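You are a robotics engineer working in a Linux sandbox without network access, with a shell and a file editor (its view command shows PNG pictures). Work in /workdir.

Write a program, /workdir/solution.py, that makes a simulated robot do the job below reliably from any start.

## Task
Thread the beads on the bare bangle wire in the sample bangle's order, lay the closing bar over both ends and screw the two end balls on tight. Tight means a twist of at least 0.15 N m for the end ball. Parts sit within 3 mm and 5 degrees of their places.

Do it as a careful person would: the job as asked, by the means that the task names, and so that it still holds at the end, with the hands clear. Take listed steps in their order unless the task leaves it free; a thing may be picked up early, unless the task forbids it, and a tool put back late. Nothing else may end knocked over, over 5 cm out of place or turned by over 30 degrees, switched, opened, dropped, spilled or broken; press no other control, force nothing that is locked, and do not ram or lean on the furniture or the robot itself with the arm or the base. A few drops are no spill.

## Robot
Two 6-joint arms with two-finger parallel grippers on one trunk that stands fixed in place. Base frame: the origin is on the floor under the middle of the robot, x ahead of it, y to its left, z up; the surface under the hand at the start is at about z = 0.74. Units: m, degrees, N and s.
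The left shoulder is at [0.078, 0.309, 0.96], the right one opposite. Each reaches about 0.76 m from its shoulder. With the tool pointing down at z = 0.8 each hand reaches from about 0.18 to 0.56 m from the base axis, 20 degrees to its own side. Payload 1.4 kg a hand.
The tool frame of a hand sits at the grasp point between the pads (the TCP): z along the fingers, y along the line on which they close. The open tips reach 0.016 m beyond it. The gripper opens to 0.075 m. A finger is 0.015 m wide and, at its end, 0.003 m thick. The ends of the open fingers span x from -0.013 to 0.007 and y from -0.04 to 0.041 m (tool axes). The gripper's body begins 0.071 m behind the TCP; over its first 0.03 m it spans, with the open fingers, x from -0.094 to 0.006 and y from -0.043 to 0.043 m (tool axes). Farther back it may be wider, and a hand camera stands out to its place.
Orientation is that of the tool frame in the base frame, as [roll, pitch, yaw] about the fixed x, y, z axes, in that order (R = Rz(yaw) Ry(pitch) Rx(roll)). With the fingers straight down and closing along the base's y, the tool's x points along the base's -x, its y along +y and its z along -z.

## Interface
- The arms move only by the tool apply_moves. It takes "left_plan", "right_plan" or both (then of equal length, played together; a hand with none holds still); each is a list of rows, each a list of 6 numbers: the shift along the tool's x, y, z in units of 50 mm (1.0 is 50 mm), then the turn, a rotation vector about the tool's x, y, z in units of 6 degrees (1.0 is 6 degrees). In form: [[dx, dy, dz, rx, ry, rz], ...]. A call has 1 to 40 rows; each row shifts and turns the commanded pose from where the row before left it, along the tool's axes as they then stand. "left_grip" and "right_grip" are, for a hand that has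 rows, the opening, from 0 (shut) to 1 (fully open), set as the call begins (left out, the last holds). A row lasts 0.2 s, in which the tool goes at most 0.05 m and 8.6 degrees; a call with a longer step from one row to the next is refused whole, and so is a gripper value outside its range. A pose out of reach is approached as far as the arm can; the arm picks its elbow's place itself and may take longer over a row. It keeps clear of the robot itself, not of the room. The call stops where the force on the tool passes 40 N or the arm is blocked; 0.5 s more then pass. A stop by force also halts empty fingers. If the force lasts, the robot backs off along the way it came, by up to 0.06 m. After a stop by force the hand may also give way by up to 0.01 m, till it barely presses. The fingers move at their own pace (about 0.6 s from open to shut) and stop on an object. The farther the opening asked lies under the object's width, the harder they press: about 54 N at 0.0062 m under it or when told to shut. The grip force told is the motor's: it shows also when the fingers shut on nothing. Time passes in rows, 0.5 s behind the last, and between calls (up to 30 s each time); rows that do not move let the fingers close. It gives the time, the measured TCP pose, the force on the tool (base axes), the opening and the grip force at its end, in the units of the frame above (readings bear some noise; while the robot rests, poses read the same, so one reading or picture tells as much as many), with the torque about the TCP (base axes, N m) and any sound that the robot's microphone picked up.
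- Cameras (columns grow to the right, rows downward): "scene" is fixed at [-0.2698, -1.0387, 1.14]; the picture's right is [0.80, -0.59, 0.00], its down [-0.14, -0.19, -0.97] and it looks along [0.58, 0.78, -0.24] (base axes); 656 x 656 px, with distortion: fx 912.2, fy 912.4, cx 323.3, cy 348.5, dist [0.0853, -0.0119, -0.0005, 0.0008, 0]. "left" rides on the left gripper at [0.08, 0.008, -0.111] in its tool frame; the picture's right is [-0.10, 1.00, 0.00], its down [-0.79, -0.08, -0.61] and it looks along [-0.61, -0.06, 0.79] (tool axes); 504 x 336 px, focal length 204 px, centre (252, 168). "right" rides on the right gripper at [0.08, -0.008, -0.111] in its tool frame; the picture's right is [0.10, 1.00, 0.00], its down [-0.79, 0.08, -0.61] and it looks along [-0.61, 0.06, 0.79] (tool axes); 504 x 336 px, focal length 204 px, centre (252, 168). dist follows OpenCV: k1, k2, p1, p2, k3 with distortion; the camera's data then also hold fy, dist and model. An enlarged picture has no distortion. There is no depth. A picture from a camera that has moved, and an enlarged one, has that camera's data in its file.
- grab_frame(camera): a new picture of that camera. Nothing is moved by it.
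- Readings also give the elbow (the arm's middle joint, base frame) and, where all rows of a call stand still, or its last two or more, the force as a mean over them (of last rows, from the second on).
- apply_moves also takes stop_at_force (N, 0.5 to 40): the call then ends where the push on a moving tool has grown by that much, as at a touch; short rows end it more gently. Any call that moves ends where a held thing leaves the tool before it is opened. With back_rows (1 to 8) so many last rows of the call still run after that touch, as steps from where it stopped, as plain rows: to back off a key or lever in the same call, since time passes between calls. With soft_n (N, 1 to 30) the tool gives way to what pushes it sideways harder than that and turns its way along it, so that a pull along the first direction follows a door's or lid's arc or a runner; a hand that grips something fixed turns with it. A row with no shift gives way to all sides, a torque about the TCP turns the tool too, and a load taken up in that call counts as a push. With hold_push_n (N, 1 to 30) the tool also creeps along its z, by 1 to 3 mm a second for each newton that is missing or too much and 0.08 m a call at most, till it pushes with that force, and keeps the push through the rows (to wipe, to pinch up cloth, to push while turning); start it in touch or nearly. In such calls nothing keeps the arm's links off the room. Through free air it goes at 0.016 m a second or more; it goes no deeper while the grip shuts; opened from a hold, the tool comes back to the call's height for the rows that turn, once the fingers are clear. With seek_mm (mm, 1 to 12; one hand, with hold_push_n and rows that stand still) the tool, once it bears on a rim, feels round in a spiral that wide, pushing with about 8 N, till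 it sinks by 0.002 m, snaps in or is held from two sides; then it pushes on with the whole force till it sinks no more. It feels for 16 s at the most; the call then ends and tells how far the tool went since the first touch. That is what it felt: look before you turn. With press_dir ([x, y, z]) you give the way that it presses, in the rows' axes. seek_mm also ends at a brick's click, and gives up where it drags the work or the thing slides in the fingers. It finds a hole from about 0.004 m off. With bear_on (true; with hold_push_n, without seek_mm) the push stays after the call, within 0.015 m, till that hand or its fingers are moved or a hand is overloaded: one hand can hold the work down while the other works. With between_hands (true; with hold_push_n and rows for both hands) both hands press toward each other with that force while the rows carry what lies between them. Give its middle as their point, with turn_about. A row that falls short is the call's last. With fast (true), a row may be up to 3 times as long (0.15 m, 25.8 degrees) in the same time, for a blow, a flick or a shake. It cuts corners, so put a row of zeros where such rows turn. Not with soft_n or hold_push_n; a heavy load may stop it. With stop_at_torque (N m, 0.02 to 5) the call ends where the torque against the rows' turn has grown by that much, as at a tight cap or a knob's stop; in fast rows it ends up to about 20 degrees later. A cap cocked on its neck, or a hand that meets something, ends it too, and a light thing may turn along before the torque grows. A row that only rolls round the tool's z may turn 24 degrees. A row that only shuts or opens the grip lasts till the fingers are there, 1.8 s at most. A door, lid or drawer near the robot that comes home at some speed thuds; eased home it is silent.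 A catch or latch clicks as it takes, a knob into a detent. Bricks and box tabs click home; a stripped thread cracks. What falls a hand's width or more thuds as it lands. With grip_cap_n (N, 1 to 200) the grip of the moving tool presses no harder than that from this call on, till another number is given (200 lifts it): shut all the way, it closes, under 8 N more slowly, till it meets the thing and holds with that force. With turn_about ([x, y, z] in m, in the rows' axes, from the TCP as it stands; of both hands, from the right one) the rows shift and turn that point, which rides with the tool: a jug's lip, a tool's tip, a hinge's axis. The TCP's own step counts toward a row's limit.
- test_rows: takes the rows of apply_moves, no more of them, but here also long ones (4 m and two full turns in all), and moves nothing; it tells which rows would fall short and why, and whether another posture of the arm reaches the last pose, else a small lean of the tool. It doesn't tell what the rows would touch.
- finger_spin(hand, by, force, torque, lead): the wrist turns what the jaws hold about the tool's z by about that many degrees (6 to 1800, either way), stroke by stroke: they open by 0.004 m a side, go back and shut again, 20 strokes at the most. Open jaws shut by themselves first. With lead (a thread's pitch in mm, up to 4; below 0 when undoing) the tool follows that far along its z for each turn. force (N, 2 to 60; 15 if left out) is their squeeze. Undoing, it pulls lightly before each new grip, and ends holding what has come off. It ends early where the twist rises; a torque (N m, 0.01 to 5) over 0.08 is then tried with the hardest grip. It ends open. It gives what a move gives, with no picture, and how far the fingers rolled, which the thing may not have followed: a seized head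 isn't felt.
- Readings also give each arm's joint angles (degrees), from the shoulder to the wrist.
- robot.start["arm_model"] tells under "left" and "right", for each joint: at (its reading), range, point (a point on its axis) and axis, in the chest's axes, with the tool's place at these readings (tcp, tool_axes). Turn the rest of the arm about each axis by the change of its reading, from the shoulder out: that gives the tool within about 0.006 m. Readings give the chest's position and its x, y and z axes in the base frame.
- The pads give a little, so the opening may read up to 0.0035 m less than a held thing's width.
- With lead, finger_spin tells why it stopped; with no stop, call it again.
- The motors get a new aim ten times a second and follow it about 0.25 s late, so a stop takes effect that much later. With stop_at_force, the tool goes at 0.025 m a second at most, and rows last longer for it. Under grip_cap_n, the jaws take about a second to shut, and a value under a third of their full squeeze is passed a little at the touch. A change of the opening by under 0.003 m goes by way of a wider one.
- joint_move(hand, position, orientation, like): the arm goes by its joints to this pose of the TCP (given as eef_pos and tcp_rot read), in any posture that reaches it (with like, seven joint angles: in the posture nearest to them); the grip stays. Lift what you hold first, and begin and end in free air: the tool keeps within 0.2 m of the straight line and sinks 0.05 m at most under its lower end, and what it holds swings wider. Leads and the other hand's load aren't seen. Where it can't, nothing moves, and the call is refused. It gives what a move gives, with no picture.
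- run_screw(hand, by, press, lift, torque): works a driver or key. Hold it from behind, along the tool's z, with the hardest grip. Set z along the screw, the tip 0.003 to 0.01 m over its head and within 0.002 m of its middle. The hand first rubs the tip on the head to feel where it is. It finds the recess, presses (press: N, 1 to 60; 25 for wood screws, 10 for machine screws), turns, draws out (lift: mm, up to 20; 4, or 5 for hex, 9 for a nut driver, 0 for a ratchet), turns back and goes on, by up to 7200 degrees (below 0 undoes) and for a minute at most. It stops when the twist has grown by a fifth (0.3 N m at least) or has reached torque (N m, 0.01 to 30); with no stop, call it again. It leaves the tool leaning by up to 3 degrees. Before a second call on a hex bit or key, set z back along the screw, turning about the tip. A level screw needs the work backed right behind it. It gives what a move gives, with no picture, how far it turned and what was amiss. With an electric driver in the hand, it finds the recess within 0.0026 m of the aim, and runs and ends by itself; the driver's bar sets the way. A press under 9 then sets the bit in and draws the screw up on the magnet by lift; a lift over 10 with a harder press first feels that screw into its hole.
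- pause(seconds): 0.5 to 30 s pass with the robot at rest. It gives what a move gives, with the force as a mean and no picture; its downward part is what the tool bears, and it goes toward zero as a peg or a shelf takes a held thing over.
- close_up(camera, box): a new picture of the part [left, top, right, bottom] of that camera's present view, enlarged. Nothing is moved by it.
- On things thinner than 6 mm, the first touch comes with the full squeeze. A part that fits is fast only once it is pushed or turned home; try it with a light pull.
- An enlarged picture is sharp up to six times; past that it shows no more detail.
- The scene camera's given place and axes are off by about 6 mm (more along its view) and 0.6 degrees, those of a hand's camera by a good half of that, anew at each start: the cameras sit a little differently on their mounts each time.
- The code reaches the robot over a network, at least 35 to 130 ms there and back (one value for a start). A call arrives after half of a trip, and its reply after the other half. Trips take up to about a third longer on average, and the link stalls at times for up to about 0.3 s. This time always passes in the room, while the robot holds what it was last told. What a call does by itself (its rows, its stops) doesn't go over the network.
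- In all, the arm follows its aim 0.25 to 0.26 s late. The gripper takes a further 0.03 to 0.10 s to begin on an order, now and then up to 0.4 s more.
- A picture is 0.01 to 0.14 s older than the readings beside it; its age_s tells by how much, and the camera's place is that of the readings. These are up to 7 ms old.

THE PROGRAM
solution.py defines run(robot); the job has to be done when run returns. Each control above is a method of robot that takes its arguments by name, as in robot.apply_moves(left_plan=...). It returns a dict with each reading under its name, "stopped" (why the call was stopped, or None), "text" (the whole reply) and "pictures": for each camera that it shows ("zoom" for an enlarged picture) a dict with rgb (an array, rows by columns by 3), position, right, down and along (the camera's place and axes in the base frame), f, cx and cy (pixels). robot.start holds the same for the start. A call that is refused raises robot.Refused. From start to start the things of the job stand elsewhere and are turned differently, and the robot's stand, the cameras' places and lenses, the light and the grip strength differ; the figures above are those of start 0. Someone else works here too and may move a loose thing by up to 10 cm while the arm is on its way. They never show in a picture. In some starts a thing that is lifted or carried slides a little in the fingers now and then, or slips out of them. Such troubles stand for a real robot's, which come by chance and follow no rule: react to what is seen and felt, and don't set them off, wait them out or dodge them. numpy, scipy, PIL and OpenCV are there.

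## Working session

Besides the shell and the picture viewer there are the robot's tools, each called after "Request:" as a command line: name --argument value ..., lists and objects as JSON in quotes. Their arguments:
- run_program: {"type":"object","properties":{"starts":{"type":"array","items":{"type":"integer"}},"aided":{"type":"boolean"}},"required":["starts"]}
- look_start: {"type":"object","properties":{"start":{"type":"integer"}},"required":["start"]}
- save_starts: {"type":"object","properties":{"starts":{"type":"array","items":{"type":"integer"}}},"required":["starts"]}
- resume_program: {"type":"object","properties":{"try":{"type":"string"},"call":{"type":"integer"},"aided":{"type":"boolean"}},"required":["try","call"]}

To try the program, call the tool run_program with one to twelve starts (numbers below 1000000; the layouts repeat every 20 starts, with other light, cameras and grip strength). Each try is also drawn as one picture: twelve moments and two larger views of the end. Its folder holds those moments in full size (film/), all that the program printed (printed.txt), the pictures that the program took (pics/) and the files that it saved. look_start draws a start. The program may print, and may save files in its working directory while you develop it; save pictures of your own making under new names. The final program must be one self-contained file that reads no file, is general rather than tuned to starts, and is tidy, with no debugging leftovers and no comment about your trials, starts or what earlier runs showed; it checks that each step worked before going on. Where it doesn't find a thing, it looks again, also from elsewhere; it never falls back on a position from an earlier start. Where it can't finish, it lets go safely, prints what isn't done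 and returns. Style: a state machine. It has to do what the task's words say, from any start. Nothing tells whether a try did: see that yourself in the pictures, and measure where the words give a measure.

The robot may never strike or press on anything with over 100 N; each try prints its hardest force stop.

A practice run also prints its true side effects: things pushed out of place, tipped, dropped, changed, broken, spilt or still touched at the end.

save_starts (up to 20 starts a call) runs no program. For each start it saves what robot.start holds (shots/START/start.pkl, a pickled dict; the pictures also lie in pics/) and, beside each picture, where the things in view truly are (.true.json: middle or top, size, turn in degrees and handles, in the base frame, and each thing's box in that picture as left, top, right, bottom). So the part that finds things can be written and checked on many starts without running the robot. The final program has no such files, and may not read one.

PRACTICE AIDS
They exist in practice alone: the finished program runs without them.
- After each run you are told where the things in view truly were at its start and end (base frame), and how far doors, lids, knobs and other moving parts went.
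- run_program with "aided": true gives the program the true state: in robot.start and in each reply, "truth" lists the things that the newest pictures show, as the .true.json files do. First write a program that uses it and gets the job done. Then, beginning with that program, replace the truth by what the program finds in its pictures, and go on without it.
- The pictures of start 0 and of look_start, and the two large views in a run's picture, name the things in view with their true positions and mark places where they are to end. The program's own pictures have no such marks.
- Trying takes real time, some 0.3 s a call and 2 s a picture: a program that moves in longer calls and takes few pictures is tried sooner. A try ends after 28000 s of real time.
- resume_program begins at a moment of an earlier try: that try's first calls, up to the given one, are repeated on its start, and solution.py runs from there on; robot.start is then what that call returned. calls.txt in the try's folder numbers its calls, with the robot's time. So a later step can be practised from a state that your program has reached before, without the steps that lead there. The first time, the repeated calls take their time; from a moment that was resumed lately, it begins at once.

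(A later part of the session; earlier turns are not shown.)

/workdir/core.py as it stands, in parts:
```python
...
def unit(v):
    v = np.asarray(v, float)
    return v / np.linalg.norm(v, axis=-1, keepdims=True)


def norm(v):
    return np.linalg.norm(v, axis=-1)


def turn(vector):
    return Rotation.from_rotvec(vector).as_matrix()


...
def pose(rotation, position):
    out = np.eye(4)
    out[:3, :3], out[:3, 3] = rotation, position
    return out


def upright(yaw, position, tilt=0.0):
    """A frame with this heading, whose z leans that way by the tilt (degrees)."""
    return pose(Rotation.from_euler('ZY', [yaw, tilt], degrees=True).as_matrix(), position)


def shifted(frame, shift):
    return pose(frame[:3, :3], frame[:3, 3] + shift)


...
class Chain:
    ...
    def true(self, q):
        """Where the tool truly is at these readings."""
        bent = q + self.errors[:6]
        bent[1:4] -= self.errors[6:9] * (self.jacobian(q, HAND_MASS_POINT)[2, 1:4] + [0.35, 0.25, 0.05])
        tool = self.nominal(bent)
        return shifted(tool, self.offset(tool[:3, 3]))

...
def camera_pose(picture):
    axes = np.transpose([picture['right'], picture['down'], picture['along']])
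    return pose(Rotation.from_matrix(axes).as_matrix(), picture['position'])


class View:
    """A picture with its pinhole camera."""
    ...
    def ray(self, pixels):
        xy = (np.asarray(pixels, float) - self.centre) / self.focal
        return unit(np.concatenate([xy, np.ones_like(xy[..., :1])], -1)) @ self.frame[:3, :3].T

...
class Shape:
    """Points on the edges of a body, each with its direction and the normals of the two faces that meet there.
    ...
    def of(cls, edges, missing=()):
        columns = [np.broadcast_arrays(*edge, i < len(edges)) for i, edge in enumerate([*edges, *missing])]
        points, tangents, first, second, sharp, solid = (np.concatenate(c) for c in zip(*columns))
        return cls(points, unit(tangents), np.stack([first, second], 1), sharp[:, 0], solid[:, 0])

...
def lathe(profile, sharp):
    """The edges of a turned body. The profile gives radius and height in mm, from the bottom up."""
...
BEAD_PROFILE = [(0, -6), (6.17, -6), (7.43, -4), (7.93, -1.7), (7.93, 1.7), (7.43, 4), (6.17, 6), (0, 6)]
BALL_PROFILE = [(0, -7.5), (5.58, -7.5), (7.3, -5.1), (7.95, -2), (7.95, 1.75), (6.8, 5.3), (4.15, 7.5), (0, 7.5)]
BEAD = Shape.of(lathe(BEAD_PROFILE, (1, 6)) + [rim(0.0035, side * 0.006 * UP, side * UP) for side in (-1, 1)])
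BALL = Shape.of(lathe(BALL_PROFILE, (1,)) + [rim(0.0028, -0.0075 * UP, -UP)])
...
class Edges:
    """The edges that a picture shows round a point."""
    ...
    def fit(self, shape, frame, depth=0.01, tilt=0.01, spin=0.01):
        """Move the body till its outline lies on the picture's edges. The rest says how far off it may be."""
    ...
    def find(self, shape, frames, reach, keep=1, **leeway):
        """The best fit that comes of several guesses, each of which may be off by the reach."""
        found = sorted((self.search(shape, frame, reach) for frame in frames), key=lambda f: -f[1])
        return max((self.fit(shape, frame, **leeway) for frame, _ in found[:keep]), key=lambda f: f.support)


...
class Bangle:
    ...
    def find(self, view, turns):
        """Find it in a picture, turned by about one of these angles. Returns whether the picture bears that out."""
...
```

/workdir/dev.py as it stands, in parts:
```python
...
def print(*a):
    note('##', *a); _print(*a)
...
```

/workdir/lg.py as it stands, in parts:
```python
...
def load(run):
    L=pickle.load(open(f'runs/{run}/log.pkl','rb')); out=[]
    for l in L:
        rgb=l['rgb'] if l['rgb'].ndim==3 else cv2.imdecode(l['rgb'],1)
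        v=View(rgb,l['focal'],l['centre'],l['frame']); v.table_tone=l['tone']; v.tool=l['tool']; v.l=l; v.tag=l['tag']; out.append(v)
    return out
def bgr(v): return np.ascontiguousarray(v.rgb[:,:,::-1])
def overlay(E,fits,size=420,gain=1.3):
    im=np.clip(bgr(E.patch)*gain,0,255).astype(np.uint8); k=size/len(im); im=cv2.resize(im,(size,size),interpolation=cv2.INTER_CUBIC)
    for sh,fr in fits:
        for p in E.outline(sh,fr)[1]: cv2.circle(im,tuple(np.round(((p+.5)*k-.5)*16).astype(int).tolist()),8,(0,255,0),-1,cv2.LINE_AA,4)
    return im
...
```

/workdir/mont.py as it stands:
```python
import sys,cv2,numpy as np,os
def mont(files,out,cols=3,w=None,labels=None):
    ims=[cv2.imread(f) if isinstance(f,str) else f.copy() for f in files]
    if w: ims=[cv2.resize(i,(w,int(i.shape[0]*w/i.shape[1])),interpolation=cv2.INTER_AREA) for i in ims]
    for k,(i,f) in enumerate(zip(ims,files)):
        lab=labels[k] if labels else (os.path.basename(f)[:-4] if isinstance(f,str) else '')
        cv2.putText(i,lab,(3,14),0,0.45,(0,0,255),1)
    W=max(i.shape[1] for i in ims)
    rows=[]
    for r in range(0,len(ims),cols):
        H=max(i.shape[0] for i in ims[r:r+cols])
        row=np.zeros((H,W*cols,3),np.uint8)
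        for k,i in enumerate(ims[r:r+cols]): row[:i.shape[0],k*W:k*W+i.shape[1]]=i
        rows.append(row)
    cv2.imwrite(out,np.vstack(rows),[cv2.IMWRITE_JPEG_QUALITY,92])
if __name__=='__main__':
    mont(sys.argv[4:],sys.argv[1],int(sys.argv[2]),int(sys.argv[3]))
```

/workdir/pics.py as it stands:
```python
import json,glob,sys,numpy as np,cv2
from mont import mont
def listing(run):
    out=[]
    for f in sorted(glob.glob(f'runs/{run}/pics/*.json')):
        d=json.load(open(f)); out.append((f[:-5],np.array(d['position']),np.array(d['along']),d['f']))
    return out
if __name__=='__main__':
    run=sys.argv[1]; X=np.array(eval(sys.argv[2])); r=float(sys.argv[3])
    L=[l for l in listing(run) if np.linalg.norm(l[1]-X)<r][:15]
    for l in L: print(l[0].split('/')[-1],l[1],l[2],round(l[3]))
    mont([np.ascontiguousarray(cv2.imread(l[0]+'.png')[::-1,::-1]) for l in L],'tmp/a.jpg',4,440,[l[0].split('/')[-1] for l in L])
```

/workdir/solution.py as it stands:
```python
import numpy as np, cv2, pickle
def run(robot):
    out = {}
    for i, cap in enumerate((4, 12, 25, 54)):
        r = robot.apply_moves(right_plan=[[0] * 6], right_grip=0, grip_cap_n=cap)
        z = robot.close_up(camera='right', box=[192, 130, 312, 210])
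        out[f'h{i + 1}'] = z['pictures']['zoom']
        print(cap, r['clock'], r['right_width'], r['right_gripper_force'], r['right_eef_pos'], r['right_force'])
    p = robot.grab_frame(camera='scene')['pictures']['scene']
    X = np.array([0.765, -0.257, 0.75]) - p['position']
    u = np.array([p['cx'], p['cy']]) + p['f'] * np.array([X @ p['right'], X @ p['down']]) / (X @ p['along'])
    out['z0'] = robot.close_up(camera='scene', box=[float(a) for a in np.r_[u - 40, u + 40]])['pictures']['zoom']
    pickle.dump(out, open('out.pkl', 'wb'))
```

View /workdir/tmp/a.jpg

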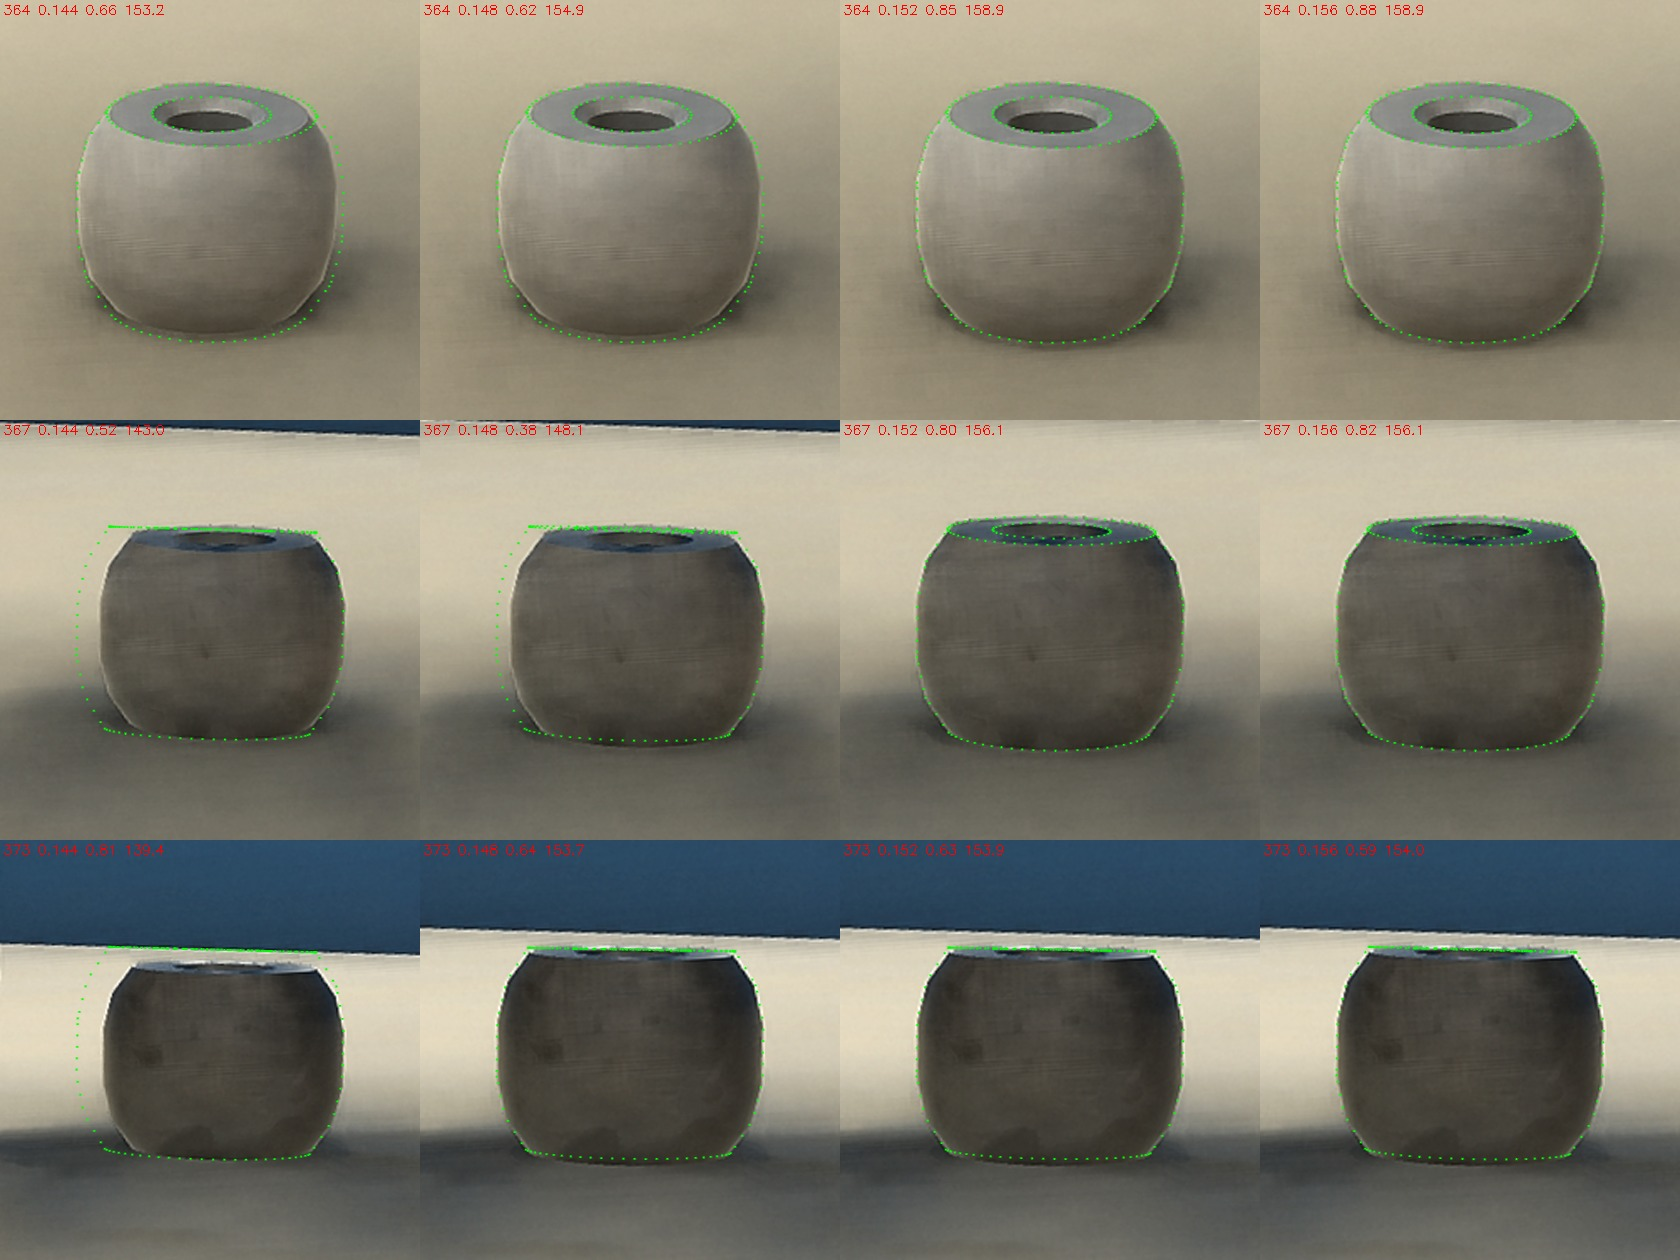

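```bash
cd /workdir && cp old/solution_033.py solution.py && cat > an69.py <<'EOF'
from lg import *
cases=[]
for d in sorted(glob.glob('runs/02[789]_*')+glob.glob('runs/03[01]_*')):
    run=d.split('/')[1]
    try: L=pickle.load(open(d+'/log.pkl','rb'))
    except Exception: continue
    for i,l in enumerate(L):
        if 'see_lying' in l['tag'] and l['fits'] and l['fits'][-1][0] in('BEAD','BALL'):
            cases.append(dict(run=run,i=i,**{k:l[k] for k in('rgb','focal','centre','frame','tool','tone','width')},fit=l['fits'][-1]))
print(len(cases)); pickle.dump(cases,open('tmp/lying.pkl','wb'))
EOF
python3 an69.py; ls -la tmp/lying.pkl; nproc
```

```text
469
-rw-r--r-- 1 agent agent 30736258 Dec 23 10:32 tmp/lying.pkl
2
```

```bash
cd /workdir && cat > an70.py <<'EOF'
from lg import *
from multiprocessing import Pool
cv2.setNumThreads(1)
cases=pickle.load(open('tmp/lying.pkl','rb'))
for n,dist in ((364,.1589),(367,.1561),(373,.154)):
    f=f'runs/033_start500/pics/{n}_zoom.json'; d=json.load(open(f))
    rgb=cv2.imread(f[:-4]+'png')[:,:,::-1].copy(); fr=camera_pose(d); fr=fr@pose(turn([np.radians(3),0,0])@turn([0,0,0]),[0,0,0]); v=View(rgb,d['f'],[d['cx']-.5,d['cy']-.5],fr)
    p=v.eye+dist*v.ray([252,168]); ft=Edges(v,p,.0245,.0001).find(BEAD,[upright(0,p)],.011,tilt=3)
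    cases.append(dict(run='033_500',i=n,rgb=rgb,focal=v.focal,centre=v.centre,frame=fr,fit=('BEAD',ft.frame,ft.support)))
FL={'BEAD':Shape.of([e for e in lathe(BEAD_PROFILE,(1,6)) if not e[4]]),'BALL':Shape.of([e for e in lathe(BALL_PROFILE,(1,)) if not e[4]])}
SIL={'BEAD':Shape.of(lathe(BEAD_PROFILE,())),'BALL':Shape.of(lathe(BALL_PROFILE,()))}
SH={'BEAD':BEAD,'BALL':BALL}
def one(c):
    rgb=c['rgb'] if c['rgb'].ndim==3 else cv2.imdecode(c['rgb'],1)
    v=View(rgb,c['focal'],c['centre'],c['frame']); name,fr,sup=c['fit']
    if abs(fr[2,2])>.95: fr=upright(0,fr[:3,3],0 if fr[2,2]>0 else 180)
    s=unit(fr[:3,3]-v.eye); r0=norm(fr[:3,3]-v.eye); out=[]
    for d in (-.011,-.006,.006,.011):
        g=shifted(fr,d*s+[0,.001,0]); E=Edges(v,g[:3,3],.0175,.0001)
        gs=[shifted(g,k*s) for k in (-.012,-.006,0,.006,.012)]
        fs=[E.find(SH[name],[g],.004,tilt=3),E.find(SH[name],gs,.004,keep=3,tilt=3),E.find(FL[name],gs,.004,keep=3,tilt=1),E.find(SIL[name],gs,.004,keep=3,tilt=1)]
        fs.append(E.fit(SH[name],fs[2].frame,tilt=3))
        out.append([(norm(f.position-v.eye)-r0,f.support,*((f.position-v.eye)/norm(f.position-v.eye)*r0+v.eye-fr[:3,3])@E.patch.frame[:3,:2]) for f in fs])
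    return out,-s[2]
if __name__=='__main__':
    t=time.time()
    with Pool(2) as P: R=P.map(one,cases)
    A=np.array([r[0] for r in R]); el=np.degrees(np.arcsin([r[1] for r in R])); pickle.dump((A,el),open('tmp/an70.pkl','wb'))
    print(time.time()-t)
    for k,n in enumerate(('now','multi','flank','sil','flank+full')):
        d=A[:,:,k,0]*1e3; lat=norm(A[:,:,k,2:])*1e3
        print(n,'median',np.median(d).round(2),'p90',np.percentile(abs(d),90).round(2),'>2:',(abs(d)>2).sum(0),'>4:',(abs(d)>4).sum(0),'support pct',np.percentile(A[:,:,k,1],[0,1,5,50]),'lat',np.percentile(lat,[50,90,99,100]))
EOF
python3 an70.py
```

```text
121.37377953529358
now median -0.0 p90 7.26 >2: [ 317   10   10   89] >4: [ 291    8    6   57] support pct [ 0.07  0.27  0.47  0.81] lat [ 0.01  0.53  1.08  5.04]
multi median 0.01 p90 0.23 >2: [  8   4  11  14] >4: [ 7  4  6  7] support pct [ 0.08  0.31  0.69  0.83] lat [ 0.01  0.02  0.53  5.35]
flank median 0.12 p90 1.21 >2: [ 11   8   8  11] >4: [ 5  2  2  5] support pct [ 0.02  0.44  0.74  0.86] lat [ 0.13  0.26  1.37  5.97]
sil median 0.14 p90 0.71 >2: [ 19  12  13  16] >4: [ 5  4  7  4] support pct [ 0.12  0.40  0.67  0.84] lat [ 0.02  0.06  0.40  4.92]
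flank+full median 0.01 p90 0.19 >2: [ 7  5  6  9] >4: [ 3  1  2  4] support pct [ 0.02  0.26  0.67  0.83] lat [ 0.01  0.02  1.44  5.97]
```

```bash
cd /workdir && cat > an71.py <<'EOF'
from an70 import *
A,el=pickle.load(open('tmp/an70.pkl','rb'))
bad=[i for i in range(len(cases)) if (abs(A[i,:,1:,0])>.002).any(0)[[0,1,3]].any()]
ims=[];names=[]
for i in bad:
    c=cases[i]; print(i,c['run'],c['i'],c['fit'][0],round(c['fit'][2],2),'el',round(el[i]),'| multi',A[i,:,1,0]*1e3,A[i,:,1,1].max().round(2),'| flank',A[i,:,2,0]*1e3,A[i,:,2,1].max().round(2))
    rgb=c['rgb'] if c['rgb'].ndim==3 else cv2.imdecode(c['rgb'],1); v=View(rgb,c['focal'],c['centre'],c['frame'])
    ims.append(overlay(Edges(v,c['fit'][1][:3,3],.016,.0001),[(SH[c['fit'][0]],c['fit'][1])],size=330)); names.append(str(i))
mont(ims,'tmp/a.jpg',5,330,names)
EOF
python3 an71.py
```

```text
27 031_start400 103 BEAD 0.44 el 28 | multi [ 1.15  0.48 -1.95  2.07] 0.43 | flank [-4.08 -0.76 -0.01 -0.47] 0.49
28 031_start400 104 BEAD 0.28 el 21 | multi [ 1.24 -0.67  0.58 10.38] 0.31 | flank [-4.38 -1.85 -1.00 -1.57] 0.58
29 031_start400 105 BEAD 0.29 el 16 | multi [-8.83 -0.00 13.42 13.56] 0.29 | flank [-6.12  0.09 -0.01  6.15] 0.44
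61 031_start403 93 BEAD 0.75 el 20 | multi [ 0.03  0.22  3.34  3.16] 0.76 | flank [ 1.11  1.06  1.00  0.99] 0.91
74 031_start403 124 BEAD 0.48 el 6 | multi [-4.48 -5.03  3.19  3.14] 0.63 | flank [ 3.10  2.96  2.96  2.29] 0.67
75 031_start403 125 BEAD 0.58 el 6 | multi [-0.13 -0.50  5.78  5.51] 0.63 | flank [ 4.62  4.74  5.17  5.21] 0.64
81 031_start403 175 BEAD 0.7 el 15 | multi [ 0.03  0.13  2.56  1.51] 0.72 | flank [ 1.64  1.56  1.43  1.34] 0.72
94 031_start404 31 BEAD 0.15 el 25 | multi [  2.65   7.29  11.85  12.80] 0.28 | flank [-10.91  -6.03  -0.32  24.29] 0.24
103 031_start404 53 BEAD 0.62 el 18 | multi [ 0.10  0.03  3.75  3.64] 0.67 | flank [ 2.12  2.10  1.93  1.91] 0.81
104 031_start404 59 BEAD 0.66 el 29 | multi [ 0.11  0.01 -0.10  2.66] 0.68 | flank [ 1.50  1.44  1.33  1.18] 0.9
164 031_start410 103 BEAD 0.77 el 29 | multi [ 0.06 -0.01 -0.04  2.87] 0.76 | flank [ 1.13  0.98  0.91  0.85] 0.83
170 031_start410 206 BEAD 0.33 el 38 | multi [-1.71 -1.96  9.66  9.41] 0.37 | flank [-3.17 -0.03 -0.33  6.87] 0.44
174 031_start410 216 BEAD 0.66 el 4 | multi [-7.22 -0.10  0.14  0.42] 0.7 | flank [ 0.27  0.23  0.40  0.37] 0.78
181 031_start412 31 BEAD 0.11 el 25 | multi [-12.20 -13.62  17.83   9.53] 0.18 | flank [  1.19   0.03  18.74  18.60] 0.13
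209 031_start412 105 BEAD 0.64 el 29 | multi [-0.33 -0.49 -0.48 -0.08] 0.64 | flank [-1.79 -1.80 -2.11 -2.08] 0.85
232 031_start416 49 BEAD 0.67 el 18 | multi [ 0.04 -0.00  3.00  2.93] 0.7 | flank [ 1.61  1.54  1.49  1.46] 0.88
243 031_start416 80 BEAD 0.76 el 10 | multi [-0.02  0.02 -0.18 -0.10] 0.77 | flank [-2.02 -2.06 -1.97 -2.11] 0.86
285 031_start417 70 BEAD 0.83 el 10 | multi [ 0.02  0.04 -0.13 -0.20] 0.85 | flank [-1.49 -2.27 -2.31 -2.26] 0.83
331 031_start418 49 BEAD 0.67 el 18 | multi [ 0.04 -0.02  0.05  0.19] 0.69 | flank [ 2.96  2.99  2.89  2.83] 0.95
344 031_start418 85 BEAD 0.07 el 31 | multi [-18.55 -18.62  18.50  17.52] 0.13 | flank [ 1.30 -0.09  3.45  3.40] 0.22
417 031_start427 53 BEAD 0.68 el 6 | multi [-27.07   0.24   0.28   0.20] 0.7 | flank [ 0.64  0.68  0.58  0.54] 0.94
423 031_start427 67 BEAD 0.68 el 18 | multi [ 0.07  0.03 -0.05 -0.11] 0.71 | flank [ 2.20  2.13  2.06  1.97] 0.9
471 033_500 373 BEAD 0.59 el 6 | multi [-14.40  -0.07   1.10   0.85] 0.81 | flank [ 1.07  1.07  1.03  1.07] 0.97
```

View /workdir/tmp/a.jpg

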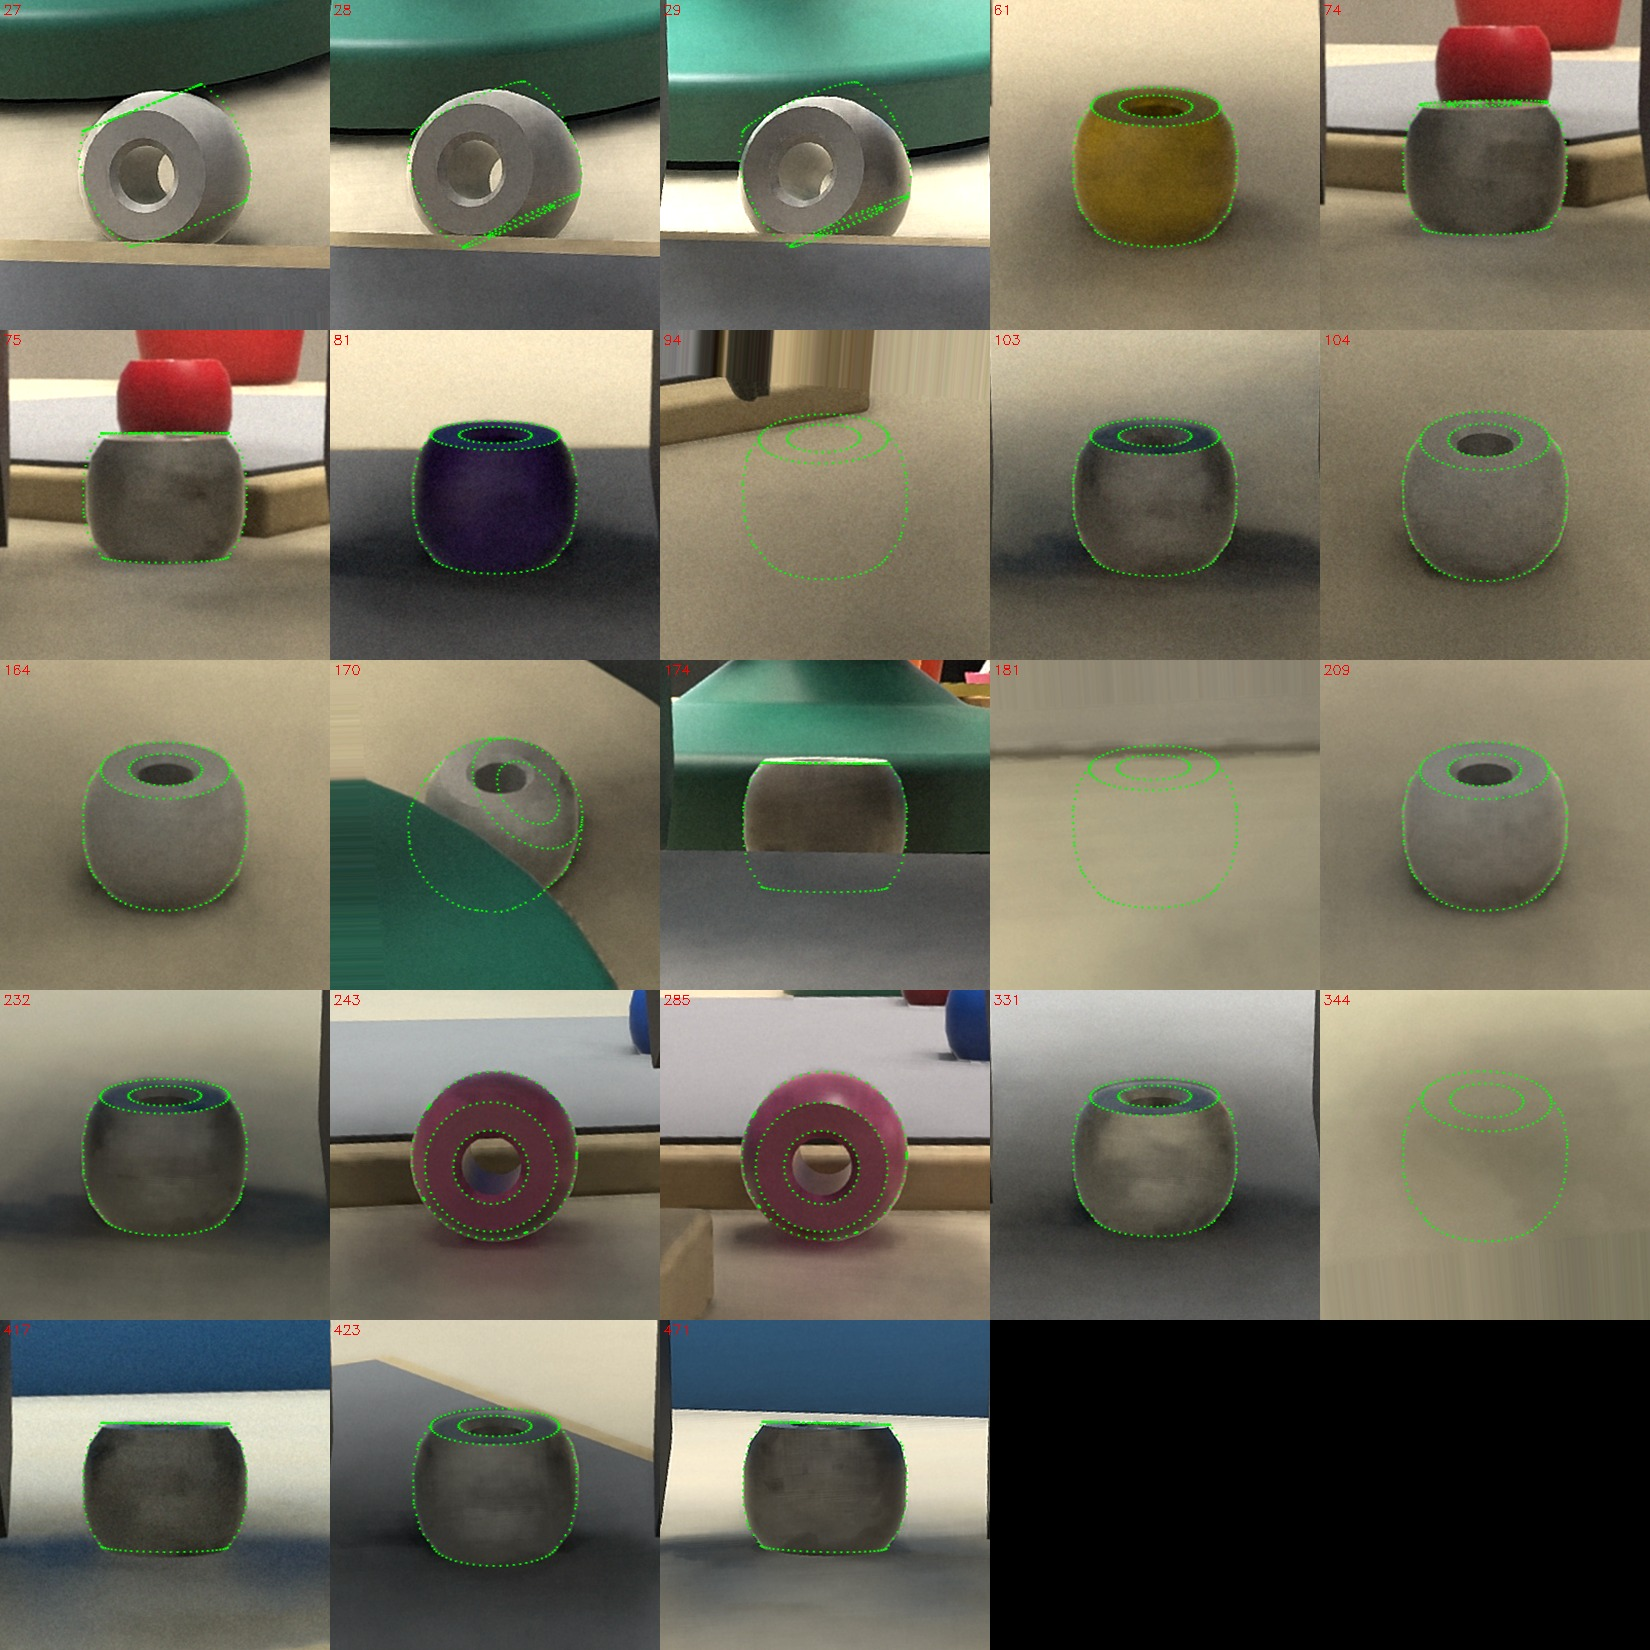

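```bash
cd /workdir && cat > an72.py <<'EOF'
from an70 import *
A,el=pickle.load(open('tmp/an70.pkl','rb'))
def pos(i,k):
    c=cases[i]; p=c['fit'][1][:3,3]; s=unit(p-c['frame'][:3,3]); return p+s*(0 if k<0 else np.median(A[i,:,k,0])),s
for k,n in zip((-1,1,2,3,4),('logged','multi','flank','sil','flank+full')):
    D=[]
    for i in range(len(cases)-4):
        a,b=cases[i],cases[i+1]
        if a['run']==b['run'] and a['i']+1==b['i'] and min(a['fit'][2],b['fit'][2])>.45:
            (p,s),(q,t)=pos(i,k),pos(i+1,k); D.append((q-p)@t*1e3)
    D=np.array(D); print(n,len(D),D.mean().round(2),D.std().round(2),np.percentile(abs(D),[50,90,99,100]))
for nm in('BEAD','BALL'):
  for lo,hi in((0,8),(8,14),(14,22),(22,35),(35,90)):
    m=np.array([c['fit'][0]==nm and c['fit'][2]>.45 for c in cases])&(el>=lo)&(el<hi)
    if m.any(): print(nm,lo,hi,m.sum(),'flank-full',np.percentile((np.median(A[m,:,2,0],1)-np.median(A[m,:,4,0],1))*1e3,[0,10,50,90,100]),'full support min',A[m,:,4,1].min().round(2),'flank min',A[m,:,2,1].min().round(2))
print(A[[74,75,471],:,4,:2]*[1e3,1])
EOF
python3 an72.py; cat runs/033_start503/printed.txt; cat an60.py
```

```text
logged 307 -0.14 0.61 [ 0.33  0.95  2.09  3.08]
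multi 307 -0.13 0.65 [ 0.33  1.06  1.92  3.65]
flank 307 0.07 1.09 [ 0.53  1.64  3.41  4.54]
sil 307 0.04 0.87 [ 0.47  1.27  3.10  3.59]
flank+full 307 -0.12 0.6 [ 0.32  1.01  1.85  2.63]
BEAD 0 8 8 flank-full [-0.92 -0.72  0.39  1.52  1.93] full support min 0.45 flank min 0.58
BEAD 8 14 20 flank-full [-2.20 -1.58 -0.11  0.47  1.16] full support min 0.58 flank min 0.58
BEAD 14 22 178 flank-full [-1.30 -0.23  0.20  0.86  2.04] full support min 0.6 flank min 0.66
BEAD 22 35 216 flank-full [-1.98 -1.04  0.10  0.82  1.55] full support min 0.6 flank min 0.54
BEAD 35 90 7 flank-full [-1.84 -1.48 -1.03  0.54  1.59] full support min 0.54 flank min 0.6
BALL 0 8 2 flank-full [-0.04 -0.03 -0.02 -0.00  0.00] full support min 0.87 flank min 0.81
BALL 8 14 4 flank-full [-0.61 -0.50 -0.17 -0.09 -0.09] full support min 0.6 flank min 0.72
BALL 14 22 14 flank-full [-0.42 -0.29 -0.15 -0.01  0.16] full support min 0.71 flank min 0.77
BALL 22 35 12 flank-full [-0.48 -0.37 -0.24  0.17  0.58] full support min 0.72 flank min 0.72
BALL 35 90 4 flank-full [-0.66 -0.56 -0.26 -0.18 -0.18] full support min 0.89 flank min 0.87
[[[ 1.18  0.49]
  [ 1.05  0.49]
  [ 1.00  0.47]
  [ 0.73  0.48]]

 [[ 2.07  0.46]
  [ 2.19  0.47]
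  [ 5.03  0.57]
  [ 5.39  0.59]]

 [[-0.11  0.61]
  [-0.03  0.61]
  [ 0.02  0.56]
  [ 0.23  0.52]]]
pick: the fingers missed the pink bead
inspect: the pink bead is not where it was
Done: the beads match the sample, the bar is on and both end balls are tight
import re,glob,sys,numpy as np
np.set_printoptions(precision=1,suppress=True,floatmode='fixed',sign=' ',linewidth=200)
num=lambda s:[float(x) for x in re.findall(r'-?\d+\.?\d*',s)]
R=[];F=[]
for f in sorted(sum((glob.glob(f'runs/{p}*/trace.txt') for p in sys.argv[1:]),[])):
    L=open(f).read().split('\n'); kind=''
    for i,l in enumerate(L):
        if '] inspect ' in l: kind=l.split()[2]
        if '] bar ' in l: kind='bar'
        if re.match(r'\[\d+\] pick ',l):
            n=num(l.split('pick')[1]); fits=[]
            for m in L[i+1:i+9]:
                if ']   fit' not in m: break
                fits.append(num(m.split('fit')[1]))
            if fits and fits[0][0]>.25: F.append(fits[0][:4])
            if len(fits)>=3:
                d=np.array(fits[-1][4:7])-n[3:6]
                held=[num(m.split('held')[1]) for m in L[i+4:i+12] if '] held' in m][:1]
                R.append((np.hypot(d[0],d[2]),f[5:18],l.split()[0],kind,180-n[1],len(fits),fits[-1][0],d,np.array(fits[-1][4:7]),np.array(held[0][:7]) if held else None))
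D=np.array([r[7] for r in R]); print(len(R),D.mean(0),D.std(0))
for r in sorted(R,key=lambda r:-r[0])[:16]: print(*r[1:])
F=np.array(F); print(F.mean(0),F.std(0),np.sort(np.linalg.norm(F[:,1:],axis=1))[-20:])
print('weak last',sorted((r[6],r[1],r[2],r[3]) for r in R)[:8])
```

```bash
cd /workdir && python3 - <<'EOF'
from pics import *
import json
np.set_printoptions(precision=3,suppress=True)
for t in json.load(open('shots/3/pics/000_scene.true.json'))['things']:
    if 'pink' in t['name']: print(t)
L=listing('033_start503')
low=[l for l in L if l[1][2]<.86 and round(l[3])>1000]
for l in low[:40]: print(l[0].split('/')[-1],l[1],l[2],round(l[3]))
EOF
```

```text
{'name': 'pink bead', 'centre': [0.624, 0.532, 0.746], 'size': [0.016, 0.016, 0.012], 'yaw': -139.0, 'tilt': 0, 'foot_top_z': [0.74, 0.752], 'box': [47, 540, 64, 557]}
{'name': 'pink bead', 'centre': [0.383, 0.022, 0.746], 'size': [0.016, 0.016, 0.012], 'yaw': 89.0, 'tilt': 0, 'foot_top_z': [0.74, 0.752], 'box': [430, 367, 441, 379]}
066_zoom [0.26  0.015 0.819] [ 0.501 -0.821 -0.276] 1227
068_zoom [0.257 0.012 0.803] [ 0.499 -0.821 -0.276] 1227
070_zoom [0.257 0.012 0.79 ] [ 0.5   -0.822 -0.275] 1227
075_zoom [0.256 0.012 0.823] [ 0.508 -0.819 -0.265] 1227
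097_zoom [ 0.427 -0.236  0.834] [ 0.98   0.127 -0.152] 1227
099_zoom [ 0.423 -0.237  0.81 ] [ 0.98   0.125 -0.153] 1227
101_zoom [ 0.425 -0.238  0.799] [ 0.98   0.131 -0.15 ] 1227
106_zoom [ 0.426 -0.238  0.833] [ 0.98   0.132 -0.147] 1227
129_zoom [0.415 0.245 0.792] [ 0.683 -0.73  -0.034] 1227
131_zoom [0.419 0.241 0.772] [ 0.679 -0.733 -0.031] 1227
136_zoom [0.417 0.243 0.758] [ 0.684 -0.729 -0.026] 1227
141_zoom [0.416 0.242 0.79 ] [ 0.681 -0.732 -0.027] 1227
161_zoom [ 0.312 -0.172  0.832] [ 0.912  0.382 -0.149] 1227
163_zoom [ 0.31  -0.169  0.812] [ 0.909  0.384 -0.161] 1227
166_zoom [ 0.311 -0.17   0.8  ] [ 0.912  0.381 -0.152] 1227
171_zoom [ 0.312 -0.17   0.835] [ 0.91   0.381 -0.161] 1227
196_zoom [0.543 0.419 0.812] [ 0.589  0.786 -0.189] 1227
198_zoom [0.547 0.418 0.791] [ 0.593  0.782 -0.19 ] 1227
204_zoom [0.546 0.418 0.778] [ 0.586  0.789 -0.187] 1227
209_zoom [0.544 0.419 0.815] [ 0.586  0.787 -0.193] 1227
233_zoom [0.286 0.124 0.822] [ 0.698 -0.661 -0.276] 1227
235_zoom [0.286 0.122 0.8  ] [ 0.699 -0.662 -0.271] 1227
237_zoom [0.287 0.122 0.789] [ 0.695 -0.665 -0.273] 1227
251_zoom [ 0.238 -0.081  0.826] [ 0.633  0.758 -0.158] 1227
253_zoom [ 0.234 -0.083  0.807] [ 0.627  0.764 -0.155] 1227
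255_zoom [ 0.234 -0.081  0.795] [ 0.63   0.762 -0.149] 1227
260_zoom [ 0.235 -0.081  0.828] [ 0.632  0.762 -0.144] 1227
279_zoom [0.25  0.322 0.819] [ 0.956 -0.099 -0.275] 1227
281_zoom [0.25  0.321 0.8  ] [ 0.956 -0.104 -0.274] 1227
288_zoom [0.251 0.32  0.788] [ 0.959 -0.096 -0.265] 1227
292_zoom [0.249 0.32  0.822] [ 0.959 -0.095 -0.269] 1227
310_zoom [0.542 0.16  0.809] [ 0.809 -0.561 -0.177] 1227
314_zoom [0.545 0.156 0.79 ] [ 0.809 -0.559 -0.181] 1227
317_zoom [0.543 0.157 0.778] [ 0.809 -0.56  -0.18 ] 1227
321_zoom [0.541 0.158 0.808] [ 0.809 -0.558 -0.186] 1227
344_zoom [0.278 0.084 0.822] [ 0.666 -0.693 -0.278] 1227
346_zoom [0.275 0.085 0.801] [ 0.663 -0.695 -0.278] 1227
348_zoom [0.275 0.083 0.789] [ 0.672 -0.69  -0.27 ] 1227
352_zoom [0.272 0.086 0.821] [ 0.675 -0.684 -0.277] 1227
374_zoom [ 0.552 -0.164  0.816] [-0.04   0.991 -0.131] 1227
```

```bash
cd /workdir && cat > an73.py <<'EOF'
from lg import *
import os
run='033_start503'
ims=[];names=[]
for f in sorted(glob.glob(f'runs/{run}/pics/2[2-5]*.json')):
    d=json.load(open(f)); n=os.path.basename(f)[:3]
    rgb=cv2.imread(f[:-4]+'png')[:,:,::-1].copy(); v=View(rgb,d['f'],[d['cx']-.5,d['cy']-.5],camera_pose(d))
    ims.append(np.clip(bgr(v)[::-1,::-1]*1.3,0,255).astype(np.uint8)); names.append(n)
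    if n in('233','235','237','255'):
      for dist in (.136,.14,.144,.148,.152,.156):
        p=v.eye+dist*v.ray([252,168]); E=Edges(v,p,.0245,.0001); ft=E.find(BEAD,[upright(0,p)],.011,tilt=3); print(n,dist,round(ft.support,2),norm(ft.position-v.eye)*1e3,ft.position*1e3)
mont(ims,'tmp/a.jpg',3,504,names)
EOF
python3 an73.py; sed -n '180,225p' runs/033_start503/calls.txt | tr '\n' ';'
```

```text
233 0.136 0.2 137.76041111288976 [ 370.12   44.23  746.83]
233 0.14 0.28 145.3568329175263 [ 375.29   40.24  742.89]
233 0.144 0.29 148.4324203031819 [ 377.20   38.38  741.35]
233 0.148 0.31 153.7192256340248 [ 380.71   35.37  738.76]
233 0.152 0.85 161.04653993372122 [ 385.64   31.10  735.35]
233 0.156 0.85 161.1280378227496 [ 385.69   31.05  735.31]
235 0.136 0.16 138.51811993904923 [ 387.28   41.76  750.01]
235 0.14 0.21 140.8545557840688 [ 389.10   40.47  749.31]
235 0.144 0.14 147.04104215312975 [ 392.90   36.00  747.05]
235 0.148 0.15 149.71842989089814 [ 394.56   34.13  746.01]
235 0.152 0.13 154.1323663306208 [ 385.20   18.31  743.90]
235 0.156 0.1 160.39833757517698 [ 388.73   13.78  741.32]
237 0.136 0.24 137.21561109422666 [ 389.88   39.82  748.94]
237 0.14 0.2 139.0287597404812 [ 389.49   36.80  747.98]
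237 0.144 0.21 144.5788522623181 [ 393.66   33.78  745.81]
237 0.148 0.18 148.56366242261285 [ 384.81   18.81  744.44]
237 0.152 0.21 157.54350454297364 [ 391.49   13.42  741.58]
237 0.156 0.19 156.0711580419976 [ 389.20   13.37  741.58]
255 0.136 0.49 138.08580094116385 [ 323.87   18.55  762.18]
255 0.14 0.48 142.43059778035743 [ 326.56   21.86  761.32]
255 0.144 0.55 147.29798947866146 [ 329.52   25.60  760.30]
255 0.148 0.83 154.74462909254456 [ 334.08   31.32  758.82]
255 0.152 0.83 154.75222204590324 [ 334.09   31.32  758.82]
255 0.156 0.83 154.74431772356257 [ 334.08   31.32  758.82]
180 278.2 s apply_moves;181 279.8 s apply_moves;182 279.9 s close_up;183 281.6 s apply_moves;184 286.7 s apply_moves;185 287.9 s apply_moves;186 287.9 s close_up;187 289.3 s apply_moves;188 290.2 s apply_moves;189 290.3 s close_up;190 291.8 s apply_moves;191 292.8 s apply_moves;192 293.6 s apply_moves;193 294.4 s apply_moves;194 295.3 s apply_moves;195 296.9 s apply_moves;196 297.9 s apply_moves;197 298.9 s apply_moves;198 300.2 s apply_moves;199 302.3 s apply_moves;200 302.3 s close_up;201 305.9 s apply_moves;202 305.9 s close_up;203 309.7 s apply_moves;204 309.8 s close_up;205 311.3 s apply_moves;206 311.4 s close_up;207 312.4 s apply_moves;208 312.5 s close_up;209 314.7 s apply_moves;210 315.7 s apply_moves;211 317.1 s apply_moves;212 320.4 s apply_moves;213 320.4 s close_up;214 320.5 s close_up;215 323.5 s apply_moves;216 324.6 s apply_moves;217 327.3 s apply_moves;218 327.3 s close_up;219 332.0 s apply_moves;220 337.5 s apply_moves;221 337.6 s close_up;222 339.1 s apply_moves;223 339.2 s close_up;224 340.2 s apply_moves;225 340.3 s close_up;
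```

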